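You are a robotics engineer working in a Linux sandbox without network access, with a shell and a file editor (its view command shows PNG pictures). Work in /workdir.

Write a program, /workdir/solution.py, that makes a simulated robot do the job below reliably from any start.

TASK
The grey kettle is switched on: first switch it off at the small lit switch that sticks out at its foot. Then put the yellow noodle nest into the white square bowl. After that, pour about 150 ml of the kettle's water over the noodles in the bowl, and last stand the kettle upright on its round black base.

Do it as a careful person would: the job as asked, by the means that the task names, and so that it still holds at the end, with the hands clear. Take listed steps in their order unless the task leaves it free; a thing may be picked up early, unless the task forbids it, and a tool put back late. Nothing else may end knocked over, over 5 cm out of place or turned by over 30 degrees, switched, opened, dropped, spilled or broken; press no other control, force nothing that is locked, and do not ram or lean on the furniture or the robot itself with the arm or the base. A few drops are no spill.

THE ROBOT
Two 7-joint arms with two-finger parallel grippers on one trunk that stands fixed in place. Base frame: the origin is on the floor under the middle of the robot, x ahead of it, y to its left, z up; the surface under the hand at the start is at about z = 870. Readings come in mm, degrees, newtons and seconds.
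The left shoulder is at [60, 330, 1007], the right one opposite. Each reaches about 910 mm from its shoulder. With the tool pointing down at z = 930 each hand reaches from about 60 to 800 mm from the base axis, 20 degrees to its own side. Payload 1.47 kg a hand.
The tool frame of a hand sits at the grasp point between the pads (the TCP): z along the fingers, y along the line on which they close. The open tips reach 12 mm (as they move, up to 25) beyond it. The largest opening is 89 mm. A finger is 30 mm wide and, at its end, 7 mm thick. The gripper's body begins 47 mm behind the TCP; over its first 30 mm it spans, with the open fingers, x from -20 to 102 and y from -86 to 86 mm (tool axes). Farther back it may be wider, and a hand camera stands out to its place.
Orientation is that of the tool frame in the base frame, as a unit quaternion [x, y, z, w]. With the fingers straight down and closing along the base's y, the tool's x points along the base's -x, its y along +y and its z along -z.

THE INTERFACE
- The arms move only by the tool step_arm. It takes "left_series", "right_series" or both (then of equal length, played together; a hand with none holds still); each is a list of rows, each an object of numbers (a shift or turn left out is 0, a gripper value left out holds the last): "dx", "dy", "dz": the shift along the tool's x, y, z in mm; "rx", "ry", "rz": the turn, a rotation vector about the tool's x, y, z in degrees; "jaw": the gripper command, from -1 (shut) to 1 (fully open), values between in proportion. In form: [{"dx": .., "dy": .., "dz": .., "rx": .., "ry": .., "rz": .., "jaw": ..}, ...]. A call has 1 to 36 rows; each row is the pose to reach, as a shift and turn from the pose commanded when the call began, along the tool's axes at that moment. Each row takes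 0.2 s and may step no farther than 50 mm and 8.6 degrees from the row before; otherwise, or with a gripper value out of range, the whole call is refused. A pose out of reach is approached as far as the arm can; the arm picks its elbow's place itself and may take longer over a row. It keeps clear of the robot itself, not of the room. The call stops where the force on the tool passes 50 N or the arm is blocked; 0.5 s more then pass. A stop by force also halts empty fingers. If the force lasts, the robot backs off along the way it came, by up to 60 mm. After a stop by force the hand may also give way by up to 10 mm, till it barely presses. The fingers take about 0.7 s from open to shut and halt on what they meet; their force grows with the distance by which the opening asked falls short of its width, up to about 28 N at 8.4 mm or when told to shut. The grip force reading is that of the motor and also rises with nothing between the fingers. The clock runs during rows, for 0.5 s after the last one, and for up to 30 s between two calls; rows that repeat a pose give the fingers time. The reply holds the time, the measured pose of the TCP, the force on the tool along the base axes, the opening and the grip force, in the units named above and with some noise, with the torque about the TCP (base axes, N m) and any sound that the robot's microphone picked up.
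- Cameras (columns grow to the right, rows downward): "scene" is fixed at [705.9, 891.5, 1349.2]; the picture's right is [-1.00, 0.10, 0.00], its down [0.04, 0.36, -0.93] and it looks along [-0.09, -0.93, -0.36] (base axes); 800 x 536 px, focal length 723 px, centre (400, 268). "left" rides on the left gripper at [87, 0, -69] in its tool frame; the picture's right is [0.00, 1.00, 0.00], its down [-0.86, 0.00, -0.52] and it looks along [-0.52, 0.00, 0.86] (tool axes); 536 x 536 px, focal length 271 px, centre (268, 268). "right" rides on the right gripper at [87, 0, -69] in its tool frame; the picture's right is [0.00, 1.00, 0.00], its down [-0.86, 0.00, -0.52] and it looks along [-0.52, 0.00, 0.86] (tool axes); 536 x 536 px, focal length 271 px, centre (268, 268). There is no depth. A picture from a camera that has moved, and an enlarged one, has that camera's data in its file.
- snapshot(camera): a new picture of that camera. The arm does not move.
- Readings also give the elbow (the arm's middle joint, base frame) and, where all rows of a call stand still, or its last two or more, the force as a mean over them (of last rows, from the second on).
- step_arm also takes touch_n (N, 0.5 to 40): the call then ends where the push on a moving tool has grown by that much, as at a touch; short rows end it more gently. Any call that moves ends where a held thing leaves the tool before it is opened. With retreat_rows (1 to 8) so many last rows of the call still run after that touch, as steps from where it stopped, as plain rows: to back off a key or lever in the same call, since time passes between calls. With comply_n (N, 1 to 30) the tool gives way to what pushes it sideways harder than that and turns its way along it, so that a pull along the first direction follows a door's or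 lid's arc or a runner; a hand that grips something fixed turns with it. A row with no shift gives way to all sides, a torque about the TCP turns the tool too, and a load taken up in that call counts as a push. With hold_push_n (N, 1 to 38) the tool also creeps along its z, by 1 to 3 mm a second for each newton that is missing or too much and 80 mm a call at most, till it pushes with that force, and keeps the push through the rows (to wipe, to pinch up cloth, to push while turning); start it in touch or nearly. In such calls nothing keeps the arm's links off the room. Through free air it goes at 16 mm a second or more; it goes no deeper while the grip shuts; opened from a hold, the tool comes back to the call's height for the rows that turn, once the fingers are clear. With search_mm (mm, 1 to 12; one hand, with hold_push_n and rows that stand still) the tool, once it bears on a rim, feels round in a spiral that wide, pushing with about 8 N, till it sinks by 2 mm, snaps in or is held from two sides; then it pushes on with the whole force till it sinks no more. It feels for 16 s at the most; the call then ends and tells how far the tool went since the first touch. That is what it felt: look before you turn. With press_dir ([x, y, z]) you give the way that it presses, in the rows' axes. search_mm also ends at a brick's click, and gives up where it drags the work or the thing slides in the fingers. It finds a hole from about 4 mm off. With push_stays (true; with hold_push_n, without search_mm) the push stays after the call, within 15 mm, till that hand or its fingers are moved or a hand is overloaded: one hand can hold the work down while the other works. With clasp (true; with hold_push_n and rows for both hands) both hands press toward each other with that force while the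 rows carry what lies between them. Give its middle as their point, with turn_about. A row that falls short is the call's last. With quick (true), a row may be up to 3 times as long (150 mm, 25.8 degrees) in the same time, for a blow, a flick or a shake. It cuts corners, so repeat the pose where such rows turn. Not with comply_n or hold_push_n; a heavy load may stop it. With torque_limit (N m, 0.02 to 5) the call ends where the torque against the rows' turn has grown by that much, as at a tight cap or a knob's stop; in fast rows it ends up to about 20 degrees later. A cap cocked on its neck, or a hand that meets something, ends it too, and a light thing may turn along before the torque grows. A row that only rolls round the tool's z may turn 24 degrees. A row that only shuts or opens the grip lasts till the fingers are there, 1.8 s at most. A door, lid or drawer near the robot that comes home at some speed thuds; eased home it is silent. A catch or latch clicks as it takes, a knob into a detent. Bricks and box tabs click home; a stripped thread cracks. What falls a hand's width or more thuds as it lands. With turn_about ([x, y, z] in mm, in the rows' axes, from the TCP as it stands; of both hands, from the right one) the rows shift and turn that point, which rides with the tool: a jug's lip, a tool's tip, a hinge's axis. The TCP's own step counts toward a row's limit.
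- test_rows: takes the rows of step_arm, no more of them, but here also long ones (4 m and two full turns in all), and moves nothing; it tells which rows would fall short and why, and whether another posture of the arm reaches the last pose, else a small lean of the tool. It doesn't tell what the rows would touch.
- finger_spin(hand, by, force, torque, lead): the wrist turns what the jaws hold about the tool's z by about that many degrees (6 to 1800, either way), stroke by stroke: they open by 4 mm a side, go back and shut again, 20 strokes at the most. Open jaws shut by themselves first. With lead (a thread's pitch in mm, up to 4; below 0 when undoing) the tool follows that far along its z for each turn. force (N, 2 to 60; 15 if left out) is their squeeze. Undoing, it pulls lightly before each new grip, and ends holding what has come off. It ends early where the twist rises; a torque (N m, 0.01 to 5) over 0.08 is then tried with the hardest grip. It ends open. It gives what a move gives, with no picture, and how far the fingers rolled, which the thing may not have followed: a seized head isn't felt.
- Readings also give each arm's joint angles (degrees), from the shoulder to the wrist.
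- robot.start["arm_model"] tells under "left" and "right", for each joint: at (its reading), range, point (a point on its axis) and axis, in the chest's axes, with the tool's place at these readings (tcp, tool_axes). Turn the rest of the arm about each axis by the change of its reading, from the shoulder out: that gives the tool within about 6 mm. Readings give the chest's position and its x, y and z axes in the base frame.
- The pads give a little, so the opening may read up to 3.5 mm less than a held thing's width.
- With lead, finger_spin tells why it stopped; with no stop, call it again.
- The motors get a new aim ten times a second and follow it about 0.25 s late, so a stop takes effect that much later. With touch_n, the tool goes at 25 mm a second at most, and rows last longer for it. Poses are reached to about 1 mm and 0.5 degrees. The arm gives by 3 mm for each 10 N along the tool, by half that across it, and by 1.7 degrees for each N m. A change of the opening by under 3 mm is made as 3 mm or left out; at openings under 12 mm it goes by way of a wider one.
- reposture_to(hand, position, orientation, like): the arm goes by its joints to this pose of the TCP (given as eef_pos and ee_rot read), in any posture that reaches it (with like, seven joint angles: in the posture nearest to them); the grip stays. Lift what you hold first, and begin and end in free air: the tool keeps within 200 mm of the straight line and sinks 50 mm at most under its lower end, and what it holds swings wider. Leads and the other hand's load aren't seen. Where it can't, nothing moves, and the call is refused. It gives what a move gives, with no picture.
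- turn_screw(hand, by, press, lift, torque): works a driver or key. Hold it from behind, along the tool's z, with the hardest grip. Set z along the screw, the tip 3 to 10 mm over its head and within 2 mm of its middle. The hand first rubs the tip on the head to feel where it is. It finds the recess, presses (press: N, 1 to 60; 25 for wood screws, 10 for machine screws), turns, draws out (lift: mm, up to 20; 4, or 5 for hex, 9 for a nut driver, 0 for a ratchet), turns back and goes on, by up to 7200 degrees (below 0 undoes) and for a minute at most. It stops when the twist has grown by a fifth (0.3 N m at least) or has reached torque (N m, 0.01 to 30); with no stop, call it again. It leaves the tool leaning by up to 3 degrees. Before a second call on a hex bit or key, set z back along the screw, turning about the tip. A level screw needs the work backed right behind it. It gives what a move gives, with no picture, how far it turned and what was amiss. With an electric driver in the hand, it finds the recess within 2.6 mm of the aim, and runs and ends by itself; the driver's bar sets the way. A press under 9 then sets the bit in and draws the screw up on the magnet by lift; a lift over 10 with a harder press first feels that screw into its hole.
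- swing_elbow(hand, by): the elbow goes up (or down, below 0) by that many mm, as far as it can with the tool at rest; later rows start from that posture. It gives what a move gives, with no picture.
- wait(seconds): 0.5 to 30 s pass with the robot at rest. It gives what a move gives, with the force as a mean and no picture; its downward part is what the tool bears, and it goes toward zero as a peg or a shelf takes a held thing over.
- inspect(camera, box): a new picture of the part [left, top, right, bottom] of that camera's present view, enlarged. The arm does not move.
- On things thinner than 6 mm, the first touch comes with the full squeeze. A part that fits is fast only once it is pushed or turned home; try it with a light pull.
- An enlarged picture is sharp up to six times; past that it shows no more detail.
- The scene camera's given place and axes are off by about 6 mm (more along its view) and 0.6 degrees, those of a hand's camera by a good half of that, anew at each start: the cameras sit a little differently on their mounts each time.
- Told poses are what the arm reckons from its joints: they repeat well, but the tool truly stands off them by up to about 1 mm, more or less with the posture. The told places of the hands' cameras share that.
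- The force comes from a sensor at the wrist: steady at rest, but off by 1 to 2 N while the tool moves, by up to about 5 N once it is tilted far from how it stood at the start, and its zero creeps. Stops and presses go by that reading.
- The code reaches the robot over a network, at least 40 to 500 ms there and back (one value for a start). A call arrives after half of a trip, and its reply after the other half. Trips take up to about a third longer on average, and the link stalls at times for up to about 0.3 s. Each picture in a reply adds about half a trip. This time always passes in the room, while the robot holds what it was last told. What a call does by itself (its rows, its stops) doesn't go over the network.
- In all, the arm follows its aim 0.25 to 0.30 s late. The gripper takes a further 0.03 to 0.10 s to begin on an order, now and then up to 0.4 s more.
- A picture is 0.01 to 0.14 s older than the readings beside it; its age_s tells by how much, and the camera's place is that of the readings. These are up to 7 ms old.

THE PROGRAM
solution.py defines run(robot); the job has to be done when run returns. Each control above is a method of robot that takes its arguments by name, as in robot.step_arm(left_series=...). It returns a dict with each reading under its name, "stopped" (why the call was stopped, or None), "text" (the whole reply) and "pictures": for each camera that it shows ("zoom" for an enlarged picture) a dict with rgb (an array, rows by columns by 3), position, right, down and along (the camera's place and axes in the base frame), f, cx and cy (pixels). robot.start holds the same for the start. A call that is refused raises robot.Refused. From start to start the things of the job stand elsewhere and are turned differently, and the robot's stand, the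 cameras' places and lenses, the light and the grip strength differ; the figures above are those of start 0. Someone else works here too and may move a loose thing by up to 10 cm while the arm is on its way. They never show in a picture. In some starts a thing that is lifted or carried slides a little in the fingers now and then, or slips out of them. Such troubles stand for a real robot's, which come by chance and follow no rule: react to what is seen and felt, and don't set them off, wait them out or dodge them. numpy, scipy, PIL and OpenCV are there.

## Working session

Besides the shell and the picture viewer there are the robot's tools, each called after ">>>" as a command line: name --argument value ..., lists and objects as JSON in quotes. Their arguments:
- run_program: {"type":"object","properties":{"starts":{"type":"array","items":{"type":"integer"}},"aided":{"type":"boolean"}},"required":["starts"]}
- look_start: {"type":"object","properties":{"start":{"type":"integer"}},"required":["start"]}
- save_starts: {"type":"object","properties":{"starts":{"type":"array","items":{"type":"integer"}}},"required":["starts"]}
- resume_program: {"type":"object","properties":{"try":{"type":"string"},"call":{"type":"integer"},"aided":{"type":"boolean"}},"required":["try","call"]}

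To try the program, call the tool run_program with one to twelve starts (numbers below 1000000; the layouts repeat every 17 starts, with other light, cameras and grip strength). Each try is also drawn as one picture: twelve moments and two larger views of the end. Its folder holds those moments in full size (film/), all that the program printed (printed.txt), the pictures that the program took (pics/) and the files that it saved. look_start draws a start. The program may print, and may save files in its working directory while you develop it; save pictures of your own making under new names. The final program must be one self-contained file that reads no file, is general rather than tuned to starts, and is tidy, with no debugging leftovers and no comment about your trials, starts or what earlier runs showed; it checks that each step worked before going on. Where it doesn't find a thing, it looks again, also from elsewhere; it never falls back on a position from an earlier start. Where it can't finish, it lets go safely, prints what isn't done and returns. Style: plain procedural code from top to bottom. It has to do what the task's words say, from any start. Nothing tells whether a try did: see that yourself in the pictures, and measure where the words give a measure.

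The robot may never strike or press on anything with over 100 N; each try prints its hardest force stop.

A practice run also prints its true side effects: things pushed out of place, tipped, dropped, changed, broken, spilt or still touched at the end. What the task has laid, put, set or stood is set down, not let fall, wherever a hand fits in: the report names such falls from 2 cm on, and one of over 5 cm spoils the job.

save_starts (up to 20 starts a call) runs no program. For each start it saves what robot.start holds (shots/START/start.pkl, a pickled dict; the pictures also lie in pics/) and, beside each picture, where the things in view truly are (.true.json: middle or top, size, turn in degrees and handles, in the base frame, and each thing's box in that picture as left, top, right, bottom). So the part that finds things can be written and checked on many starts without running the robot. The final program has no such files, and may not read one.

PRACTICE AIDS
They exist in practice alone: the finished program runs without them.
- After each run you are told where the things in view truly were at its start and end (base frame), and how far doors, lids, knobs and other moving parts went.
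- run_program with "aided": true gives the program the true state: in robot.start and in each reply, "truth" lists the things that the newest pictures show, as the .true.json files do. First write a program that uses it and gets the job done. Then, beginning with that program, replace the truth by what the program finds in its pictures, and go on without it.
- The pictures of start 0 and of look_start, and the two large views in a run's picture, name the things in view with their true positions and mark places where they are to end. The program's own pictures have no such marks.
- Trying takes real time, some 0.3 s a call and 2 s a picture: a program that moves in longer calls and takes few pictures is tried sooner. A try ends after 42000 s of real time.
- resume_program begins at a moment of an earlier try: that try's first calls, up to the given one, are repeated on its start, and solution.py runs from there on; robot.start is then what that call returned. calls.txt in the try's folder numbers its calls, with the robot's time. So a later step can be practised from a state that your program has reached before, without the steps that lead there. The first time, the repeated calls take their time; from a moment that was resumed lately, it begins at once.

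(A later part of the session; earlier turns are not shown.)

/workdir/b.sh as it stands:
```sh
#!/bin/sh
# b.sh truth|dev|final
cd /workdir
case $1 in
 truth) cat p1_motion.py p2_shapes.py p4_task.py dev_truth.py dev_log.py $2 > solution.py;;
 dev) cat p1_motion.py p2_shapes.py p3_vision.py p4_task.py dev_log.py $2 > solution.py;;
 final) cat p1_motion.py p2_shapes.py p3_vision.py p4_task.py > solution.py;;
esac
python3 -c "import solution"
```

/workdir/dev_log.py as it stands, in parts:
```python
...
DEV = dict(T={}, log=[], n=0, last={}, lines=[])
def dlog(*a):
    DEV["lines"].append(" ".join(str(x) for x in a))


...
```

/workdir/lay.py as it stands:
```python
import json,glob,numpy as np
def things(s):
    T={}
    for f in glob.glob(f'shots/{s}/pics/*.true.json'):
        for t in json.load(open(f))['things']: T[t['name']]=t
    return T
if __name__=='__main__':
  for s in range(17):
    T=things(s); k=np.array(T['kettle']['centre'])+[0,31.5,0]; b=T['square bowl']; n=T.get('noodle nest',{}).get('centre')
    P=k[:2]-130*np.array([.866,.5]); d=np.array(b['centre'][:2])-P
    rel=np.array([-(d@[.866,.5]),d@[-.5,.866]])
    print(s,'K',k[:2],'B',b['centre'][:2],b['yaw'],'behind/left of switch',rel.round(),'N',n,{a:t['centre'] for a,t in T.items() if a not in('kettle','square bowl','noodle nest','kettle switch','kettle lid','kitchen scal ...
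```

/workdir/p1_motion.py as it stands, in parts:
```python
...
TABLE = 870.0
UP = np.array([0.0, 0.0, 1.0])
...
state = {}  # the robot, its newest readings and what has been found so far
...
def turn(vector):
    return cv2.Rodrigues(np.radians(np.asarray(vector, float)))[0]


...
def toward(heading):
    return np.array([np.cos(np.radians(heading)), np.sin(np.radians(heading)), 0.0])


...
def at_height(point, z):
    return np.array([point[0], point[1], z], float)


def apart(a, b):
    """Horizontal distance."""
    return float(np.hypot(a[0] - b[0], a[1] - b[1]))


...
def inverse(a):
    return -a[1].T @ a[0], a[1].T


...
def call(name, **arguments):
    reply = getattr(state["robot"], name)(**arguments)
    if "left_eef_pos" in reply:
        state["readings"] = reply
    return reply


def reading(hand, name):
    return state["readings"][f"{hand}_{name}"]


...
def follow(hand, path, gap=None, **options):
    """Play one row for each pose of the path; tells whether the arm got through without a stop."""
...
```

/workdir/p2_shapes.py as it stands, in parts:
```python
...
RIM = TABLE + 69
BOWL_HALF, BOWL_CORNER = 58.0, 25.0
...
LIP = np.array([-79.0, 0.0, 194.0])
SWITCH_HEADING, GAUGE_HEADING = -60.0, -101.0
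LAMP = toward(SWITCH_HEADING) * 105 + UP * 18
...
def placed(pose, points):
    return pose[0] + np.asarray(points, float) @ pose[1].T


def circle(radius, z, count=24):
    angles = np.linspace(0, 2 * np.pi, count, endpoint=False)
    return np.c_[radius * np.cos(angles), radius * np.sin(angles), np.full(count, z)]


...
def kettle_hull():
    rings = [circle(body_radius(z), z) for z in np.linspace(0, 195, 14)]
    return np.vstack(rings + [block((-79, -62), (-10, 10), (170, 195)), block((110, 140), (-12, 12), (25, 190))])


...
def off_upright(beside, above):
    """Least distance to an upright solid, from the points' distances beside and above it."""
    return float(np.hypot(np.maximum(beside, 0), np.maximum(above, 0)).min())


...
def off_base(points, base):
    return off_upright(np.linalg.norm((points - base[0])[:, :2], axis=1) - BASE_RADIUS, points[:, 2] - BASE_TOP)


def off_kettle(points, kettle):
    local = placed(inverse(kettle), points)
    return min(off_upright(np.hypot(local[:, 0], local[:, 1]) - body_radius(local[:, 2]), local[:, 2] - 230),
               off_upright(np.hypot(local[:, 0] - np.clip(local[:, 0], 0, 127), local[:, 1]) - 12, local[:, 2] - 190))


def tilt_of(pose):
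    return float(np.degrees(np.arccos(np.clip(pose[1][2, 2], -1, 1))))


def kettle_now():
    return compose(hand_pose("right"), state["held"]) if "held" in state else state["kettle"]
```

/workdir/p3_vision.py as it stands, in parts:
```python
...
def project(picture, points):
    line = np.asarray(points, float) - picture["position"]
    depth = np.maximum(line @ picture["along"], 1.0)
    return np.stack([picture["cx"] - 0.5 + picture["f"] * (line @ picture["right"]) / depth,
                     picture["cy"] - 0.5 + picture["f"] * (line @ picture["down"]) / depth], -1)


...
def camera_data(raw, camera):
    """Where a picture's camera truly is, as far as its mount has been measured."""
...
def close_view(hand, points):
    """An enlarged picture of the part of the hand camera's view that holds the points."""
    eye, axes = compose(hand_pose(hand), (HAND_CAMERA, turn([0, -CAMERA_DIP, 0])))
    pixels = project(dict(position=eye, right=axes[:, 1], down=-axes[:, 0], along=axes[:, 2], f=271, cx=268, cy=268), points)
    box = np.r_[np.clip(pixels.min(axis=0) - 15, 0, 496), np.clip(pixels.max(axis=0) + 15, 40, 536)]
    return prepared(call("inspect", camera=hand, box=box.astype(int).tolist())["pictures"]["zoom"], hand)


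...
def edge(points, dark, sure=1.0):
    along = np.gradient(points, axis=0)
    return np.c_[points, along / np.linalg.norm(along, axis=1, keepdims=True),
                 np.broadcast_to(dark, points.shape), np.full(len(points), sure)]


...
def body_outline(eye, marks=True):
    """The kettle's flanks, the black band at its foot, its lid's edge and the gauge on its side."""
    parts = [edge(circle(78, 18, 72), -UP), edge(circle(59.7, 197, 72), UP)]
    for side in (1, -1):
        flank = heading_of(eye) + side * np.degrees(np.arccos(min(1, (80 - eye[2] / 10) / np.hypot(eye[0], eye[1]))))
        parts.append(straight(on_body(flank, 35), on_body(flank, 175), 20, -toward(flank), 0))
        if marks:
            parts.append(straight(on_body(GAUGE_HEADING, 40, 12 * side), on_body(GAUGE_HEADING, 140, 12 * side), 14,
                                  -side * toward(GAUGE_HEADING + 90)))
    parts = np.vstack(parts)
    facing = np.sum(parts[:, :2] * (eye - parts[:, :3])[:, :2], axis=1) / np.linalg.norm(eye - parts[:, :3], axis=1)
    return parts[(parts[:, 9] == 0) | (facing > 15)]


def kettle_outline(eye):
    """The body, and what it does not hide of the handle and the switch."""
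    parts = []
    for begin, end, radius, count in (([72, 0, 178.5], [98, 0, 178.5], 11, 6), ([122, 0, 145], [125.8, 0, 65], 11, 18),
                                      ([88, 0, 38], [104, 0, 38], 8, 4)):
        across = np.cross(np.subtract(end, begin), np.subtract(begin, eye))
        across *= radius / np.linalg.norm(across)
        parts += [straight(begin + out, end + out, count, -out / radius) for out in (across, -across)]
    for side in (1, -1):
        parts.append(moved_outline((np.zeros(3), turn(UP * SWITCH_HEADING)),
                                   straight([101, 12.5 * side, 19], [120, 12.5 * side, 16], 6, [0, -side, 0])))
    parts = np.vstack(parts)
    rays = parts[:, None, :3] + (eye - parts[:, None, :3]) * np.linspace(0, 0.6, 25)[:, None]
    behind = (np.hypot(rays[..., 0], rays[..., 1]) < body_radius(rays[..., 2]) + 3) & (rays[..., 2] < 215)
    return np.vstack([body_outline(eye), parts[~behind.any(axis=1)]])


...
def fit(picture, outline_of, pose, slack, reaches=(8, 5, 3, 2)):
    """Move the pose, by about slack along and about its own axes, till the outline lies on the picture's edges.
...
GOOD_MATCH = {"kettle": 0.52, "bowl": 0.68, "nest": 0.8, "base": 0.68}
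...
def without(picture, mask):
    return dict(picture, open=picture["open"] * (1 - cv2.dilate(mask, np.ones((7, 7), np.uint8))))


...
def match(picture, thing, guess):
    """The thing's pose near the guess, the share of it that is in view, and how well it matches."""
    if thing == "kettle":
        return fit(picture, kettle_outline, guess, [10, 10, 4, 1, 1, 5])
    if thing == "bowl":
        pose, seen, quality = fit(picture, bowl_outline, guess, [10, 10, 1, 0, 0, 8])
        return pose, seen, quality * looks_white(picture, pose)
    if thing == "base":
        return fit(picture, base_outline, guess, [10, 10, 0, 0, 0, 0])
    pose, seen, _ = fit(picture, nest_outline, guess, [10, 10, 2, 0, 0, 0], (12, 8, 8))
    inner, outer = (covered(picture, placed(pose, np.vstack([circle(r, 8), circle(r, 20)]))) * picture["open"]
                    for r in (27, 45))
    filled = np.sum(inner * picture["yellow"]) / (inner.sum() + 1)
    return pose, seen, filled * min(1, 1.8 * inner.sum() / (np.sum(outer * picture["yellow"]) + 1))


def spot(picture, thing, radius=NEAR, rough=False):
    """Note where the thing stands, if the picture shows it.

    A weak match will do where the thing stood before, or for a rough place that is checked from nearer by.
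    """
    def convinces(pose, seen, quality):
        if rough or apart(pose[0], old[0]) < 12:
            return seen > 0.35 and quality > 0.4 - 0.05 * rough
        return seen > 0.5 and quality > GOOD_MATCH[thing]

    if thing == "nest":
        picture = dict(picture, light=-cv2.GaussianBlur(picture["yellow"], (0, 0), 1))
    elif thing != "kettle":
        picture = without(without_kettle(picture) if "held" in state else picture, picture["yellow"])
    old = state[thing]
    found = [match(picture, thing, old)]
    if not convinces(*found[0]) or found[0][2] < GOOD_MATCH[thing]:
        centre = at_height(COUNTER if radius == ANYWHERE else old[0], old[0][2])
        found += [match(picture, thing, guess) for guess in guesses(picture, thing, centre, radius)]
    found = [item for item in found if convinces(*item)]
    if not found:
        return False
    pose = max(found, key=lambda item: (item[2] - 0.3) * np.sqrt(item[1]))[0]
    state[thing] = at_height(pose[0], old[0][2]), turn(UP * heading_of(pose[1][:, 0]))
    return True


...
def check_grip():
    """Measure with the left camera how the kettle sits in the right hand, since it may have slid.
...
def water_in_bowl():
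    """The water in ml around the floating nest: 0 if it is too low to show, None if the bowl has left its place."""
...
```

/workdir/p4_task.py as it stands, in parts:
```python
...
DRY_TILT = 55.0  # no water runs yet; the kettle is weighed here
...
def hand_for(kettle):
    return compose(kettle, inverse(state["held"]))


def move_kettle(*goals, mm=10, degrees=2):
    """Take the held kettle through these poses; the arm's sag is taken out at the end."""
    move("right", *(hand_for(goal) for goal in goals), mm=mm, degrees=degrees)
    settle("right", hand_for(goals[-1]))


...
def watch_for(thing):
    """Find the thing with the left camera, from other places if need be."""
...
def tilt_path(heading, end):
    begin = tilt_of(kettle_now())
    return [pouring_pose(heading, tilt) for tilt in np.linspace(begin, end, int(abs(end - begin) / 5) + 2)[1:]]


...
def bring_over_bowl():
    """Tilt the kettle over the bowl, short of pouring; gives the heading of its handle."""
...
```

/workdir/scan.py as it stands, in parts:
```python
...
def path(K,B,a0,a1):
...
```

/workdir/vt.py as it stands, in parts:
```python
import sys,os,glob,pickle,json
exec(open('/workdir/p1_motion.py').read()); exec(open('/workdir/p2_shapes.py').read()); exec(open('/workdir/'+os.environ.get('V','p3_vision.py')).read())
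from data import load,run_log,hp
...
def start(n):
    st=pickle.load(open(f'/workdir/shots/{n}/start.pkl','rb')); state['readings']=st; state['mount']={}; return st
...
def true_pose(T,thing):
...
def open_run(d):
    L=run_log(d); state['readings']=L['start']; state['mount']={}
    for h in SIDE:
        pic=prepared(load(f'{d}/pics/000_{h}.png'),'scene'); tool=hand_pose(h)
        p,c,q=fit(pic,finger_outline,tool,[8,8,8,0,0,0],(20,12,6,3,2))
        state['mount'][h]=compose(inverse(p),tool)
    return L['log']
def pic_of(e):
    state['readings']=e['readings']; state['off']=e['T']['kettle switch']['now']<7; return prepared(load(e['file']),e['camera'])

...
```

```bash
cd /workdir && cat > sub.py <<'EOF'
def sub(path, pairs):
    s=open(path).read()
    for a,b in pairs:
        assert s.count(a)==1,(path,a,s.count(a))
        s=s.replace(a,b)
    open(path,'w').write(s)
EOF
python3 - <<'EOF'
from sub import sub
sub('p3_vision.py',[
('edge(circle(78, 18, 72), -UP), edge(circle(59.7, 197, 72), UP)','edge(circle(78.5, 18, 72), -UP), edge(circle(59, 197, 72), UP)'),
('''(([72, 0, 178.5], [98, 0, 178.5], 11, 6), ([122, 0, 145], [125.8, 0, 65], 11, 18),
                                      ([88, 0, 38], [104, 0, 38], 8, 4)):''','''(([72, 0, 178.5], [98, 0, 178.5], 11.5, 6), ([122.5, 0, 145], [126.8, 0, 65], 11, 18),
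                                      ([88, 0, 38], [104, 0, 38], 9, 4)):'''),
('''        return fit(picture, kettle_outline, guess, [10, 10, 4, 1, 1, 5])
''','''        pose, seen, quality = fit(picture, kettle_outline, guess, [10, 10, 4, 1, 1, 5])
        return pose, seen, quality * (off_kettle(picture["position"][None], pose) > 20)
'''),
('fit(picture, bowl_outline, guess, [10, 10, 1, 0, 0, 8])','fit(picture, bowl_outline, guess, [10, 10, 4, 1.5, 1.5, 8])'),
('''    found = [match(picture, thing, old)]
    if not convinces(*found[0]) or found[0][2] < GOOD_MATCH[thing]:
''','''    unmoved = match(picture, thing, old)
    found = [unmoved]
    if not convinces(*unmoved) or unmoved[2] < GOOD_MATCH[thing]:
'''),
('(item[2] - 0.3) * np.sqrt(item[1]))[0]','(item[2] - 0.3 + 0.06 * (item is unmoved)) * np.sqrt(item[1]))[0]'),
])
sub('p2_shapes.py',[('-60.0, -101.0','-60.0, -101.5')])
EOF
cat > w22.py <<'EOF'
# replay spot() on logged pictures, also with the belief displaced; report wrong or missed finds
exec(open('vt.py').read())
rng=np.random.default_rng(1); N={}
for d in sorted(sum([glob.glob(f'runs/{r}_start*') for r in sys.argv[2:]],[])):
    L=open_run(d); n=0
    for e in L:
        w=e['who']; th=sys.argv[1]
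        if e['file'].endswith('zoom.png') or e['camera']=='scene': continue
        if th=='bowl' and ('take_kettle' in w or not any(k in w for k in ('enter_bowl','overlook','slide_bowl','bring_over_bowl','nest_into_bowl','switch_off','flip_switch'))): continue
        if th=='kettle' and not any(k in w for k in ('take_kettle','switch_off','flip_switch')): continue
        n+=1
        if n>12: break
        pic=pic_of(e); t=true_pose(e['T'],th)
        state.pop('held',None); state['kettle']=e['belief']['kettle']
        if e['held'] is not None: state['held']=e['held']
        vis=match(without(pic,pic['yellow']),th,t)[1]
        state[th]=t[0]+toward(rng.uniform(0,360))*rng.uniform(20,100),turn(UP*rng.uniform(-20,20))@t[1]; old=state[th]
        ok=spot(pic,th); miss=apart(state[th][0],t[0])
        kind=('good' if miss<12 else 'WRONG') if ok else ('missed' if vis>.55 else 'unseen')
        N[kind]=N.get(kind,0)+1
        if kind in('WRONG','missed'): print(kind,d[5:],os.path.basename(e['file']),w[1:3],'vis %.2f'%vis,'off %.0f'%miss,'from old %.0f'%apart(old[0],state[th][0]),np.round(match(without(pic,pic['yellow']),th,state[th] if ok else t)[1:],2)*100,flush=True)
print(N)
EOF
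(python3 w22.py bowl 023 022 > o1.txt 2>&1 &) ; python3 w22.py kettle 023 > o2.txt 2>&1; sleep 100; cat o1.txt o2.txt
```

```text
missed 022_start21 041_left.png ['view', 'stands_still'] vis 0.56 off 45 from old 0 [56. 84.]
missed 023_start36 009_right.png ['view', 'stands_still'] vis 0.80 off 46 from old 0 [80. 77.]
missed 023_start44 016_right.png ['view', 'find'] vis 1.00 off 20 from old 0 [100.  80.]
missed 023_start47 003_right.png ['view', 'overlook'] vis 0.68 off 91 from old 0 [68. 69.]
missed 023_start47 037_left.png ['view', 'stands_still'] vis 0.56 off 43 from old 0 [56. 82.]
missed 023_start55 045_left.png ['view', 'stands_still'] vis 0.70 off 79 from old 0 [70. 86.]
missed 023_start59 042_right.png ['view', 'stands_still'] vis 0.57 off 72 from old 0 [57. 87.]
{'unseen': 146, 'good': 135, 'missed': 7}
missed 023_start34 019_right.png ['view', 'switch_off'] vis 0.73 off 80 from old 0 [73. 72.]
missed 023_start34 062_right.png ['view', 'stands_still'] vis 0.60 off 41 from old 0 [60. 65.]
missed 023_start35 060_right.png ['view', 'stands_still'] vis 0.63 off 71 from old 0 [63. 59.]
missed 023_start36 089_right.png ['view', 'stands_still'] vis 0.63 off 21 from old 0 [63. 70.]
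missed 023_start41 057_right.png ['view', 'stands_still'] vis 0.89 off 72 from old 0 [89. 69.]
missed 023_start41 060_right.png ['view', 'stands_still'] vis 0.62 off 71 from old 0 [62. 48.]
missed 023_start44 089_right.png ['view', 'stands_still'] vis 0.62 off 56 from old 0 [62. 40.]
missed 023_start47 005_right.png ['view', 'switch_off'] vis 0.75 off 45 from old 0 [75. 71.]
missed 023_start47 056_right.png ['view', 'stands_still'] vis 0.87 off 37 from old 0 [87. 74.]
missed 023_start47 058_right.png ['view', 'stands_still'] vis 0.63 off 83 from old 0 [63. 54.]
missed 023_start48 019_right.png ['view', 'switch_off'] vis 0.74 off 51 from old 0 [74. 75.]
missed 023_start48 062_right.png ['view', 'stands_still'] vis 0.60 off 52 from old 0 [60. 58.]
missed 023_start49 011_right.png ['view', 'switch_off'] vis 0.74 off 71 from old 0 [74. 77.]
missed 023_start49 059_right.png ['view', 'stands_still'] vis 0.59 off 41 from old 0 [59. 69.]
missed 023_start50 020_right.png ['view', 'switch_off'] vis 0.75 off 38 from old 0 [75. 67.]
missed 023_start50 066_right.png ['view', 'stands_still'] vis 0.61 off 83 from old 0 [61. 56.]
missed 023_start55 068_right.png ['view', 'stands_still'] vis 0.61 off 34 from old 0 [61. 58.]
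missed 023_start59 061_right.png ['view', 'stands_still'] vis 0.60 off 69 from old 0 [60. 70.]
{'good': 56, 'unseen': 10, 'missed': 18}
```

```bash
cd /workdir && python3 - <<'EOF'
from lay import things
print({s:[round(v) for v in things(s)['square bowl']['centre'][:2]] for s in range(17)})
EOF
cat > x_pud.py <<'EOF'


LAYOUT = {0: [602, -63], 1: [613, -20], 2: [606, -128], 3: [460, -82], 4: [545, -51], 5: [590, -140], 6: [585, -93], 7: [555, -163], 8: [510, -173], 9: [521, -77], 10: [644, -59], 11: [503, -62], 12: [622, -159], 13: [586, -6], 14: [539, 48], 15: [519, -151], 16: [528, -36]}


def layout():
    t = [t for t in state["robot"].start["truth"] if t["name"] == "square bowl"][0]
    return min(LAYOUT, key=lambda k: apart(LAYOUT[k], t["centre"]))


def puddles():
    ring = state["bowl"][0] + circle(170, 0)
    close_view("left", ring)
    px = project(camera_data(state["robot"].start["pictures"]["scene"], "scene"), ring)
    call("inspect", camera="scene", box=np.r_[px.min(0) - [0, 30], px.max(0)].astype(int).tolist())


plain_take, plain_return = take_kettle, return_kettle


def take_kettle():
    plain_take()
    watch_for("bowl")
    puddles()


def return_kettle():
    plain_return()
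    puddles()
EOF
cat > x_e1.py <<'EOF'


VARIANT = dict(zip((0, 1, 3, 4, 6, 7, 8, 9, 11, 13, 14, 16), [(r, l, a) for a in (15, 32, -5) for l in (15, -5) for r in "SF"]))


def off_rim(points, bowl):
    local = np.abs(placed(inverse(bowl), points)[:, :2]) - (BOWL_HALF - BOWL_CORNER)
    return off_upright(np.abs(np.linalg.norm(np.maximum(local, 0), axis=1) - BOWL_CORNER + 2) - 2, points[:, 2] - RIM)


def pouring_pose(heading, tilt):
    _, low, aim = VARIANT[layout()]
    axes = turn(UP * heading) @ turn([0, -tilt, 0])
    margin = 14 + max(0, 60 - tilt) / 2
    for z in np.arange(RIM + low, RIM + 300):
        pose = at_height(state["bowl"][0] + toward(heading) * aim, z) - axes @ LIP, axes
        hull = placed(pose, kettle_hull())
        if min((off_rim if tilt > 50 else off_bowl)(hull, state["bowl"]), off_base(hull, state["base"]), hull[:, 2].min() - TABLE - 15) > margin:
            return pose


def note(tag):
    w = water_in_bowl()
    k, n = true_pose("kettle"), DEV["T"]["noodle nest"]
    lip = placed(k, LIP) - true_pose("bowl")[0]
    dlog("WATER", tag, "t", state["readings"]["time_s"], "tilt", round(tilt_of(kettle_now()), 1), round(tilt_of(k), 1), "seen", w if w is None else round(w), "nest", n["centre"][2], n["tilt"],
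         "lip", np.array([lip @ toward(state["h"]), lip @ toward(state["h"] + 90), lip[2] - 69]).round(), "F", reading("right", "contact_force")[2])


def tilt_on(heading, tilt):
    rate = VARIANT[layout()][0]
    state["h"] = heading
    dlog("VARIANT", VARIANT[layout()])
    go = lambda tilts: follow("right", [hand_for(pouring_pose(heading, t)) for t in tilts])
    go([56, 58, 60, 62, 64, 66, 67.5, 68.5])
    note("pre")
    if rate == "S":
        for t in (68.5, 71.5, 74.5, 77.5):
            go([t + 1, t + 2, t + 3])
            note("step")
    else:
        go(np.linspace(68.5, 80.5, 11)[1:])
        note("ramp")
    for _ in range(3 if rate == "F" else 2):
        call("wait", seconds=0.5)
        note("hold")
    go([79, 77, 75, 72, 69, 66, 63, 60, 57, 55])
    note("back")


def pour():
    heading = bring_over_bowl()
    tilt_on(heading, DRY_TILT)
    check_grip()
    note("calm")
    move_kettle(*tilt_path(heading, 0))
    note("calm")
EOF
cat x_pud.py x_e1.py > x.py; ./b.sh dev x.py
```

```text
{0: [602, -63], 1: [613, -20], 2: [606, -128], 3: [460, -82], 4: [545, -51], 5: [590, -140], 6: [585, -93], 7: [555, -163], 8: [510, -173], 9: [521, -77], 10: [644, -59], 11: [503, -62], 12: [622, -159], 13: [586, -6], 14: [539, 48], 15: [519, -151], 16: [528, -36]}
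```

>>> run_program --starts '[51,52,54,72,57,58,76,60,62,64,65,67]' --aided true

```text
start 51: the program ran to its end; ended at 222 s after 118 calls; force stops 0; side effects: none; picture: runs/024_start51/film.png
truly, at the start (base frame, mm): kettle switch middle [814.0, -107.0, 899.0], turned to 14.0 degrees (shut 0.0, open 14.0); noodle nest middle [443.0, 294.0, 884.0], turned 33.0 degrees; square bowl middle [602.0, -63.0, 904.0], turned 5.0 degrees; kettle middle [910.0, -84.0, 984.0], turned -90.0 degrees; kitchen scale tare button middle [534.0, 105.0, 889.0], slid to -0.0 (shut 0.0, open 2.0); kitchen scale middle [620.0, 160.0, 879.0], turned -90.0 degrees; dish cloth middle [382.0, -294.0, 885.0], its own corners [[451.0, -181.0, 871.0], [454.0, -330.0, 874.0], [345.0, -387.0, 872.0], [234.0, -252.0, 866.0]], 40% lying open
truly, at the end (base frame, mm): kettle switch middle [814.0, -107.0, 908.0], turned to 0.0 degrees (shut 0.0, open 14.0); noodle nest middle [603.0, -65.0, 898.0], turned -120.0 degrees; square bowl middle [601.0, -64.0, 904.0], turned 5.0 degrees; kettle middle [911.0, -84.0, 984.0], turned -91.0 degrees; dish cloth middle [382.0, -294.0, 885.0], its own corners [[451.0, -181.0, 871.0], [454.0, -330.0, 874.0], [345.0, -387.0, 872.0], [234.0, -252.0, 866.0]], 40% lying open; tongs middle [625.0, 464.0, 885.0], turned -90.0 degrees
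truly, parts that move: kettle switch turns from 0 (shut) to 14 (open) degrees: 14 at the start, 0 to 14 on the way, 0 at the end; kitchen scale tare button slides from 0 (shut) to 2 (open) mm: -0 at the start, -0 to -0 on the way, -0 at the end; kettle lid turns from 0 (shut) to 82 (open) degrees: -0 at the start, -0 to -0 on the way, -0 at the end; water valve turns from 0 (shut) to 90 (open) degrees: 90 at the start, 90 to 90 on the way, 90 at the end
Done.
cpu 14.7

start 52: the program ran to its end; ended at 205 s after 113 calls; force stops 0; side effects: none; picture: runs/024_start52/film.png
truly, at the start (base frame, mm): kettle switch middle [814.0, -107.0, 899.0], turned to 14.0 degrees (shut 0.0, open 14.0); noodle nest middle [334.0, 357.0, 884.0], turned -137.0 degrees; square bowl middle [613.0, -20.0, 904.0], turned 168.0 degrees; kettle middle [910.0, -83.0, 984.0], turned -90.0 degrees; kitchen scale tare button middle [534.0, 105.0, 889.0], slid to -0.0 (shut 0.0, open 2.0); dish cloth middle [383.0, -294.0, 885.0], its own corners [[451.0, -181.0, 871.0], [454.0, -330.0, 874.0], [345.0, -387.0, 872.0], [234.0, -252.0, 866.0]], 40% lying open; kitchen scale middle [620.0, 160.0, 879.0], turned -90.0 degrees
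truly, at the end (base frame, mm): kettle switch middle [816.0, -108.0, 908.0], turned to 0.0 degrees (shut 0.0, open 14.0); noodle nest middle [620.0, -27.0, 902.0], turned -137.0 degrees; square bowl middle [613.0, -20.0, 904.0], turned 168.0 degrees; kettle middle [913.0, -86.0, 984.0], turned -91.0 degrees; measuring jug middle [400.0, 635.0, 942.0], turned -90.0 degrees; dish cloth middle [383.0, -294.0, 885.0], its own corners [[451.0, -181.0, 871.0], [454.0, -330.0, 874.0], [345.0, -387.0, 872.0], [234.0, -252.0, 866.0]], 40% lying open; tongs middle [625.0, 464.0, 885.0], turned -90.0 degrees; tumbler middle [380.0, 850.0, 916.0], turned -90.0 degrees
truly, parts that move: kettle switch turns from 0 (shut) to 14 (open) degrees: 14 at the start, 0 to 14 on the way, 0 at the end; kitchen scale tare button slides from 0 (shut) to 2 (open) mm: -0 at the start, -0 to -0 on the way, -0 at the end; kettle lid turns from 0 (shut) to 82 (open) degrees: -0 at the start, -0 to -0 on the way, -0 at the end; dial turns from 0 (shut) to 355 (open) degrees: 0 at the start, 0 to 0 on the way, 0 at the end; water valve turns from 0 (shut) to 90 (open) degrees: 90 at the start, 90 to 90 on the way, 90 at the end
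Done.
cpu 13.6

start 54: the program ran to its end; ended at 182 s after 117 calls; force stops 0; side effects: none; picture: runs/024_start54/film.png
truly, at the start (base frame, mm): kettle switch middle [764.0, -157.0, 899.0], turned to 14.0 degrees (shut 0.0, open 14.0); noodle nest middle [376.0, 50.0, 884.0], turned -86.0 degrees; square bowl middle [460.0, -82.0, 904.0], turned 170.0 degrees; kettle middle [860.0, -134.0, 984.0], turned -90.0 degrees; dish cloth middle [332.0, -344.0, 885.0], its own corners [[401.0, -231.0, 871.0], [404.0, -380.0, 874.0], [295.0, -437.0, 872.0], [184.0, -302.0, 866.0]], 40% lying open; kitchen scale tare button middle [484.0, 55.0, 889.0], slid to -0.0 (shut 0.0, open 2.0); kitchen scale middle [570.0, 110.0, 879.0], turned -90.0 degrees
truly, at the end (base frame, mm): kettle switch middle [766.0, -157.0, 908.0], turned to 0.0 degrees (shut 0.0, open 14.0); noodle nest middle [459.0, -88.0, 899.0], turned -99.0 degrees; square bowl middle [460.0, -82.0, 904.0], turned 170.0 degrees; kettle middle [862.0, -133.0, 984.0], turned -90.0 degrees; dish cloth middle [332.0, -344.0, 885.0], its own corners [[401.0, -231.0, 871.0], [404.0, -380.0, 874.0], [295.0, -437.0, 872.0], [184.0, -302.0, 866.0]], 40% lying open
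truly, parts that move: kettle switch turns from 0 (shut) to 14 (open) degrees: 14 at the start, 0 to 14 on the way, 0 at the end; kitchen scale tare button slides from 0 (shut) to 2 (open) mm: -0 at the start, -0 to -0 on the way, -0 at the end; kettle lid turns from 0 (shut) to 82 (open) degrees: -0 at the start, -0 to -0 on the way, -0 at the end; water valve turns from 0 (shut) to 90 (open) degrees: 90 at the start, 90 to 90 on the way, 90 at the end
Done.
cpu 13.8

start 72: the program ran to its end; ended at 182 s after 117 calls; force stops 0; side effects: spilled 15 ml or g; something was spilt; picture: runs/024_start72/film.png
truly, at the start (base frame, mm): kettle switch middle [764.0, -57.0, 899.0], turned to 14.0 degrees (shut 0.0, open 14.0); noodle nest middle [231.0, 19.0, 884.0], turned -68.0 degrees; square bowl middle [545.0, -51.0, 904.0], turned -158.0 degrees; kettle middle [860.0, -34.0, 984.0], turned -90.0 degrees; dish cloth middle [332.0, -244.0, 885.0], its own corners [[401.0, -131.0, 871.0], [404.0, -280.0, 874.0], [295.0, -337.0, 872.0], [184.0, -202.0, 866.0]], 40% lying open; kitchen scale tare button middle [484.0, 155.0, 889.0], slid to -0.0 (shut 0.0, open 2.0)
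truly, at the end (base frame, mm): kettle switch middle [763.0, -63.0, 908.0], turned to 0.0 degrees (shut 0.0, open 14.0); noodle nest middle [545.0, -55.0, 897.0], turned -28.0 degrees; square bowl middle [545.0, -53.0, 904.0], turned -158.0 degrees; kettle middle [858.0, -33.0, 984.0], turned -87.0 degrees; measuring jug middle [350.0, 685.0, 942.0], turned -90.0 degrees; tongs middle [575.0, 514.0, 885.0], turned -90.0 degrees; dish cloth middle [332.0, -244.0, 885.0], its own corners [[401.0, -131.0, 871.0], [404.0, -280.0, 874.0], [295.0, -337.0, 872.0], [184.0, -202.0, 866.0]], 40% lying open
truly, parts that move: kettle switch turns from 0 (shut) to 14 (open) degrees: 14 at the start, 0 to 14 on the way, 0 at the end; kitchen scale tare button slides from 0 (shut) to 2 (open) mm: -0 at the start, -0 to -0 on the way, -0 at the end; kettle lid turns from 0 (shut) to 82 (open) degrees: -0 at the start, -0 to -0 on the way, -0 at the end; water valve turns from 0 (shut) to 90 (open) degrees: 90 at the start, 90 to 90 on the way, 90 at the end
Done.
cpu 13.0

start 57: the program ran to its end; ended at 233 s after 130 calls; force stops 0; side effects: none; picture: runs/024_start57/film.png
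truly, at the start (base frame, mm): kettle switch middle [764.0, -157.0, 899.0], turned to 14.0 degrees (shut 0.0, open 14.0); noodle nest middle [232.0, 173.0, 884.0], turned -15.0 degrees; square bowl middle [585.0, -93.0, 904.0], turned -12.0 degrees; kettle middle [860.0, -134.0, 984.0], turned -90.0 degrees; kitchen scale tare button middle [484.0, 55.0, 889.0], slid to -0.0 (shut 0.0, open 2.0); kitchen scale middle [570.0, 110.0, 879.0], turned -90.0 degrees; dish cloth middle [332.0, -344.0, 885.0], its own corners [[401.0, -231.0, 871.0], [404.0, -380.0, 874.0], [295.0, -437.0, 872.0], [184.0, -302.0, 866.0]], 40% lying open
truly, at the end (base frame, mm): kettle switch middle [766.0, -159.0, 908.0], turned to 0.0 degrees (shut 0.0, open 14.0); noodle nest middle [593.0, -89.0, 900.0], turned 48.0 degrees; square bowl middle [587.0, -94.0, 904.0], turned -11.0 degrees; kettle middle [863.0, -135.0, 984.0], turned -90.0 degrees; measuring jug middle [350.0, 585.0, 942.0], turned -90.0 degrees; dish cloth middle [332.0, -344.0, 885.0], its own corners [[401.0, -231.0, 871.0], [404.0, -380.0, 874.0], [295.0, -437.0, 872.0], [184.0, -302.0, 866.0]], 40% lying open; tongs middle [575.0, 414.0, 885.0], turned -90.0 degrees; tumbler middle [330.0, 800.0, 916.0], turned -90.0 degrees; used plate middle [562.0, 730.0, 881.0], turned -90.0 degrees
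truly, parts that move: kettle switch turns from 0 (shut) to 14 (open) degrees: 14 at the start, 0 to 14 on the way, 0 at the end; kitchen scale tare button slides from 0 (shut) to 2 (open) mm: -0 at the start, -0 to -0 on the way, -0 at the end; kettle lid turns from 0 (shut) to 82 (open) degrees: -0 at the start, -0 to -0 on the way, -0 at the end; dial turns from 0 (shut) to 355 (open) degrees: 0 at the start, 0 to 0 on the way, 0 at the end; water valve turns from 0 (shut) to 90 (open) degrees: 90 at the start, 90 to 90 on the way, 90 at the end
Done.
cpu 15.8

start 58: the program ran to its end; ended at 200 s after 121 calls; force stops 0; side effects: none; picture: runs/024_start58/film.png
truly, at the start (base frame, mm): kettle switch middle [764.0, -107.0, 899.0], turned to 14.0 degrees (shut 0.0, open 14.0); noodle nest middle [385.0, 218.0, 884.0], turned 113.0 degrees; square bowl middle [555.0, -163.0, 904.0], turned -116.0 degrees; kettle middle [860.0, -84.0, 984.0], turned -90.0 degrees; kitchen scale tare button middle [484.0, 105.0, 889.0], slid to -0.0 (shut 0.0, open 2.0); kitchen scale middle [570.0, 160.0, 879.0], turned -90.0 degrees; dish cloth middle [332.0, -294.0, 885.0], its own corners [[401.0, -181.0, 871.0], [404.0, -330.0, 874.0], [295.0, -387.0, 872.0], [184.0, -252.0, 866.0]], 40% lying open
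truly, at the end (base frame, mm): kettle switch middle [766.0, -108.0, 908.0], turned to 0.0 degrees (shut 0.0, open 14.0); noodle nest middle [560.0, -161.0, 900.0], turned 80.0 degrees; square bowl middle [555.0, -162.0, 904.0], turned -115.0 degrees; kettle middle [863.0, -85.0, 984.0], turned -91.0 degrees; dish cloth middle [332.0, -294.0, 885.0], its own corners [[401.0, -181.0, 871.0], [404.0, -330.0, 874.0], [295.0, -387.0, 872.0], [184.0, -252.0, 866.0]], 40% lying open
truly, parts that move: kettle switch turns from 0 (shut) to 14 (open) degrees: 14 at the start, 0 to 14 on the way, 0 at the end; kitchen scale tare button slides from 0 (shut) to 2 (open) mm: -0 at the start, -0 to -0 on the way, -0 at the end; kettle lid turns from 0 (shut) to 82 (open) degrees: -0 at the start, -0 to -0 on the way, -0 at the end; water valve turns from 0 (shut) to 90 (open) degrees: 90 at the start, 90 to 90 on the way, 90 at the end
Done.
cpu 16.2

start 76: the program ran to its end; ended at 194 s after 122 calls; force stops 0; side effects: none; picture: runs/024_start76/film.png
truly, at the start (base frame, mm): kettle switch middle [764.0, -7.0, 899.0], turned to 14.0 degrees (shut 0.0, open 14.0); noodle nest middle [331.0, 110.0, 884.0], turned 107.0 degrees; square bowl middle [510.0, -173.0, 904.0], turned -132.0 degrees; kettle middle [860.0, 16.0, 984.0], turned -90.0 degrees; dish cloth middle [332.0, -194.0, 885.0], its own corners [[401.0, -81.0, 871.0], [404.0, -230.0, 874.0], [295.0, -287.0, 872.0], [184.0, -152.0, 866.0]], 40% lying open; kitchen scale tare button middle [484.0, 205.0, 889.0], slid to -0.0 (shut 0.0, open 2.0); kitchen scale middle [570.0, 260.0, 879.0], turned -90.0 degrees
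truly, at the end (base frame, mm): kettle switch middle [768.0, -10.0, 908.0], turned to 0.0 degrees (shut 0.0, open 14.0); noodle nest middle [512.0, -178.0, 897.0], turned 39.0 degrees; square bowl middle [510.0, -172.0, 904.0], turned -131.0 degrees; kettle middle [864.0, 14.0, 984.0], turned -90.0 degrees; dish cloth middle [332.0, -194.0, 885.0], its own corners [[401.0, -81.0, 871.0], [404.0, -230.0, 874.0], [295.0, -287.0, 872.0], [184.0, -152.0, 866.0]], 40% lying open; kitchen scale tare button middle [484.0, 205.0, 889.0], slid to -0.0 (shut 0.0, open 2.0)
truly, parts that move: kettle switch turns from 0 (shut) to 14 (open) degrees: 14 at the start, 0 to 14 on the way, 0 at the end; kitchen scale tare button slides from 0 (shut) to 2 (open) mm: -0 at the start, -0 to -0 on the way, -0 at the end; kettle lid turns from 0 (shut) to 82 (open) degrees: -0 at the start, -0 to -0 on the way, -0 at the end; water valve turns from 0 (shut) to 90 (open) degrees: 90 at the start, 90 to 90 on the way, 90 at the end
Done.
cpu 15.8

start 60: the program ran to its end; ended at 126 s after 84 calls; force stops 0; side effects: none; picture: runs/024_start60/film.png
truly, at the start (base frame, mm): kettle switch middle [764.0, -7.0, 899.0], turned to 14.0 degrees (shut 0.0, open 14.0); noodle nest middle [272.0, 41.0, 884.0], turned 121.0 degrees; square bowl middle [521.0, -77.0, 904.0], turned 159.0 degrees; kettle middle [860.0, 17.0, 984.0], turned -90.0 degrees; dish cloth middle [333.0, -194.0, 885.0], its own corners [[401.0, -81.0, 871.0], [404.0, -230.0, 874.0], [295.0, -287.0, 872.0], [184.0, -152.0, 866.0]], 40% lying open; kitchen scale tare button middle [484.0, 205.0, 889.0], slid to -0.0 (shut 0.0, open 2.0)
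truly, at the end (base frame, mm): kettle switch middle [762.0, -5.0, 908.0], turned to 0.0 degrees (shut 0.0, open 14.0); noodle nest middle [518.0, -75.0, 889.0], turned 108.0 degrees; square bowl middle [520.0, -77.0, 904.0], turned 159.0 degrees; kettle middle [859.0, 17.0, 984.0], turned -91.0 degrees; measuring jug middle [350.0, 735.0, 942.0], turned -90.0 degrees; dish cloth middle [333.0, -194.0, 885.0], its own corners [[401.0, -81.0, 871.0], [404.0, -230.0, 874.0], [295.0, -287.0, 872.0], [184.0, -152.0, 866.0]], 40% lying open; kitchen scale tare button middle [484.0, 205.0, 889.0], slid to -0.0 (shut 0.0, open 2.0)
truly, parts that move: kettle switch turns from 0 (shut) to 14 (open) degrees: 14 at the start, 0 to 14 on the way, 0 at the end; kitchen scale tare button slides from 0 (shut) to 2 (open) mm: -0 at the start, -0 to -0 on the way, -0 at the end; kettle lid turns from 0 (shut) to 82 (open) degrees: -0 at the start, -0 to -0 on the way, -0 at the end; water valve turns from 0 (shut) to 90 (open) degrees: 90 at the start, 90 to 90 on the way, 90 at the end
Stopped: 555 is not a number from 0 to 536.
Stopped: 555 is not a number from 0 to 536.
Not done: lift the kettle, pour the water, make sure that the kettle stands on its base.
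cpu 8.8

start 62: the program ran to its end; ended at 182 s after 117 calls; force stops 0; side effects: none; picture: runs/024_start62/film.png
truly, at the start (base frame, mm): kettle switch middle [764.0, -7.0, 899.0], turned to 14.0 degrees (shut 0.0, open 14.0); noodle nest middle [383.0, 101.0, 884.0], turned 29.0 degrees; square bowl middle [503.0, -62.0, 904.0], turned 173.0 degrees; kettle middle [860.0, 17.0, 984.0], turned -90.0 degrees; dish cloth middle [333.0, -194.0, 885.0], its own corners [[401.0, -81.0, 871.0], [404.0, -230.0, 874.0], [295.0, -287.0, 872.0], [184.0, -152.0, 866.0]], 40% lying open; kitchen scale tare button middle [484.0, 205.0, 889.0], slid to -0.0 (shut 0.0, open 2.0); kitchen scale middle [570.0, 260.0, 879.0], turned -90.0 degrees
truly, at the end (base frame, mm): kettle switch middle [766.0, -11.0, 908.0], turned to 0.0 degrees (shut 0.0, open 14.0); noodle nest middle [502.0, -64.0, 898.0], turned -108.0 degrees; square bowl middle [502.0, -63.0, 904.0], turned 174.0 degrees; kettle middle [862.0, 16.0, 984.0], turned -88.0 degrees; dish cloth middle [333.0, -194.0, 885.0], its own corners [[401.0, -81.0, 871.0], [404.0, -230.0, 874.0], [295.0, -287.0, 872.0], [184.0, -152.0, 866.0]], 40% lying open; kitchen scale tare button middle [484.0, 205.0, 889.0], slid to -0.0 (shut 0.0, open 2.0)
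truly, parts that move: kettle switch turns from 0 (shut) to 14 (open) degrees: 14 at the start, 0 to 14 on the way, 0 at the end; kitchen scale tare button slides from 0 (shut) to 2 (open) mm: -0 at the start, -0 to -0 on the way, -0 at the end; kettle lid turns from 0 (shut) to 82 (open) degrees: -0 at the start, -0 to -0 on the way, -0 at the end; water valve turns from 0 (shut) to 90 (open) degrees: 90 at the start, 90 to 90 on the way, 90 at the end
Done.
cpu 14.6

start 64: the program ran to its end; ended at 186 s after 106 calls; force stops 0; side effects: none; picture: runs/024_start64/film.png
truly, at the start (base frame, mm): kettle switch middle [764.0, -57.0, 899.0], turned to 14.0 degrees (shut 0.0, open 14.0); noodle nest middle [328.0, 94.0, 884.0], turned 80.0 degrees; square bowl middle [586.0, -6.0, 904.0], turned -34.0 degrees; kettle middle [860.0, -34.0, 984.0], turned -90.0 degrees; kitchen scale tare button middle [484.0, 155.0, 889.0], slid to -0.0 (shut 0.0, open 2.0); dish cloth middle [332.0, -244.0, 885.0], its own corners [[401.0, -131.0, 871.0], [404.0, -280.0, 874.0], [295.0, -337.0, 872.0], [184.0, -202.0, 866.0]], 40% lying open; kitchen scale middle [570.0, 210.0, 879.0], turned -90.0 degrees
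truly, at the end (base frame, mm): kettle switch middle [764.0, -59.0, 908.0], turned to 0.0 degrees (shut 0.0, open 14.0); noodle nest middle [594.0, -8.0, 900.0], turned -77.0 degrees; square bowl middle [586.0, -7.0, 904.0], turned -34.0 degrees; kettle middle [860.0, -34.0, 984.0], turned -89.0 degrees; dish cloth middle [332.0, -244.0, 885.0], its own corners [[401.0, -131.0, 871.0], [404.0, -280.0, 874.0], [295.0, -337.0, 872.0], [184.0, -202.0, 866.0]], 40% lying open
truly, parts that move: kettle switch turns from 0 (shut) to 14 (open) degrees: 14 at the start, 0 to 14 on the way, 0 at the end; kitchen scale tare button slides from 0 (shut) to 2 (open) mm: -0 at the start, -0 to -0 on the way, -0 at the end; kettle lid turns from 0 (shut) to 82 (open) degrees: -0 at the start, -0 to -0 on the way, -0 at the end; dial turns from 0 (shut) to 355 (open) degrees: 0 at the start, 0 to 0 on the way, 0 at the end; water valve turns from 0 (shut) to 90 (open) degrees: 90 at the start, 90 to 90 on the way, 90 at the end
Done.
cpu 13.3

start 65: the program ran to its end; ended at 182 s after 113 calls; force stops 0; side effects: none; picture: runs/024_start65/film.png
truly, at the start (base frame, mm): kettle switch middle [764.0, -57.0, 899.0], turned to 14.0 degrees (shut 0.0, open 14.0); noodle nest middle [341.0, 151.0, 884.0], turned 164.0 degrees; square bowl middle [539.0, 48.0, 904.0], turned -90.0 degrees; kettle middle [860.0, -34.0, 984.0], turned -90.0 degrees; kitchen scale tare button middle [484.0, 155.0, 889.0], slid to -0.0 (shut 0.0, open 2.0); dish cloth middle [332.0, -244.0, 885.0], its own corners [[401.0, -131.0, 871.0], [404.0, -280.0, 874.0], [295.0, -337.0, 872.0], [184.0, -202.0, 866.0]], 40% lying open; kitchen scale middle [570.0, 210.0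, 879.0], turned -90.0 degrees
truly, at the end (base frame, mm): kettle switch middle [765.0, -61.0, 908.0], turned to 0.0 degrees (shut 0.0, open 14.0); noodle nest middle [531.0, 38.0, 899.0], turned 171.0 degrees; square bowl middle [538.0, 45.0, 904.0], turned -89.0 degrees; kettle middle [861.0, -37.0, 984.0], turned -90.0 degrees; measuring jug middle [350.0, 685.0, 942.0], turned -90.0 degrees; tongs middle [575.0, 514.0, 885.0], turned -90.0 degrees; dish cloth middle [332.0, -244.0, 885.0], its own corners [[401.0, -131.0, 871.0], [404.0, -280.0, 874.0], [295.0, -337.0, 872.0], [184.0, -202.0, 866.0]], 40% lying open
truly, parts that move: kettle switch turns from 0 (shut) to 14 (open) degrees: 14 at the start, 0 to 14 on the way, 0 at the end; kitchen scale tare button slides from 0 (shut) to 2 (open) mm: -0 at the start, -0 to -0 on the way, -0 at the end; kettle lid turns from 0 (shut) to 82 (open) degrees: -0 at the start, -0 to -0 on the way, -0 at the end; dial turns from 0 (shut) to 355 (open) degrees: 0 at the start, 0 to 0 on the way, 0 at the end; water valve turns from 0 (shut) to 90 (open) degrees: 90 at the start, 90 to 90 on the way, 90 at the end
Done.
cpu 14.3

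start 67: the program ran to its end; ended at 193 s after 116 calls; force stops 0; side effects: none; picture: runs/024_start67/film.png
truly, at the start (base frame, mm): kettle switch middle [764.0, -107.0, 899.0], turned to 14.0 degrees (shut 0.0, open 14.0); noodle nest middle [274.0, 333.0, 884.0], turned 156.0 degrees; square bowl middle [528.0, -36.0, 904.0], turned 155.0 degrees; kettle middle [860.0, -83.0, 984.0], turned -90.0 degrees; kitchen scale tare button middle [484.0, 105.0, 889.0], slid to -0.0 (shut 0.0, open 2.0); kitchen scale middle [570.0, 160.0, 879.0], turned -90.0 degrees; dish cloth middle [333.0, -294.0, 885.0], its own corners [[401.0, -181.0, 871.0], [404.0, -330.0, 874.0], [295.0, -387.0, 872.0], [184.0, -252.0, 866.0]], 40% lying open
truly, at the end (base frame, mm): kettle switch middle [764.0, -110.0, 908.0], turned to 0.0 degrees (shut 0.0, open 14.0); noodle nest middle [532.0, -49.0, 899.0], turned 79.0 degrees; square bowl middle [528.0, -36.0, 904.0], turned 155.0 degrees; kettle middle [861.0, -86.0, 984.0], turned -90.0 degrees; measuring jug middle [350.0, 635.0, 942.0], turned -90.0 degrees; dish cloth middle [333.0, -294.0, 885.0], its own corners [[401.0, -181.0, 871.0], [404.0, -330.0, 874.0], [295.0, -387.0, 872.0], [184.0, -252.0, 866.0]], 40% lying open; tongs middle [575.0, 464.0, 885.0], turned -90.0 degrees; tumbler middle [330.0, 850.0, 916.0], turned -90.0 degrees; used plate middle [562.0, 780.0, 881.0], turned -90.0 degrees
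truly, parts that move: kettle switch turns from 0 (shut) to 14 (open) degrees: 14 at the start, 0 to 14 on the way, 0 at the end; kitchen scale tare button slides from 0 (shut) to 2 (open) mm: -0 at the start, -0 to -0 on the way, -0 at the end; kettle lid turns from 0 (shut) to 82 (open) degrees: -0 at the start, -0 to -0 on the way, -0 at the end; water valve turns from 0 (shut) to 90 (open) degrees: 90 at the start, 90 to 90 on the way, 90 at the end
Done.
cpu 15.0
```

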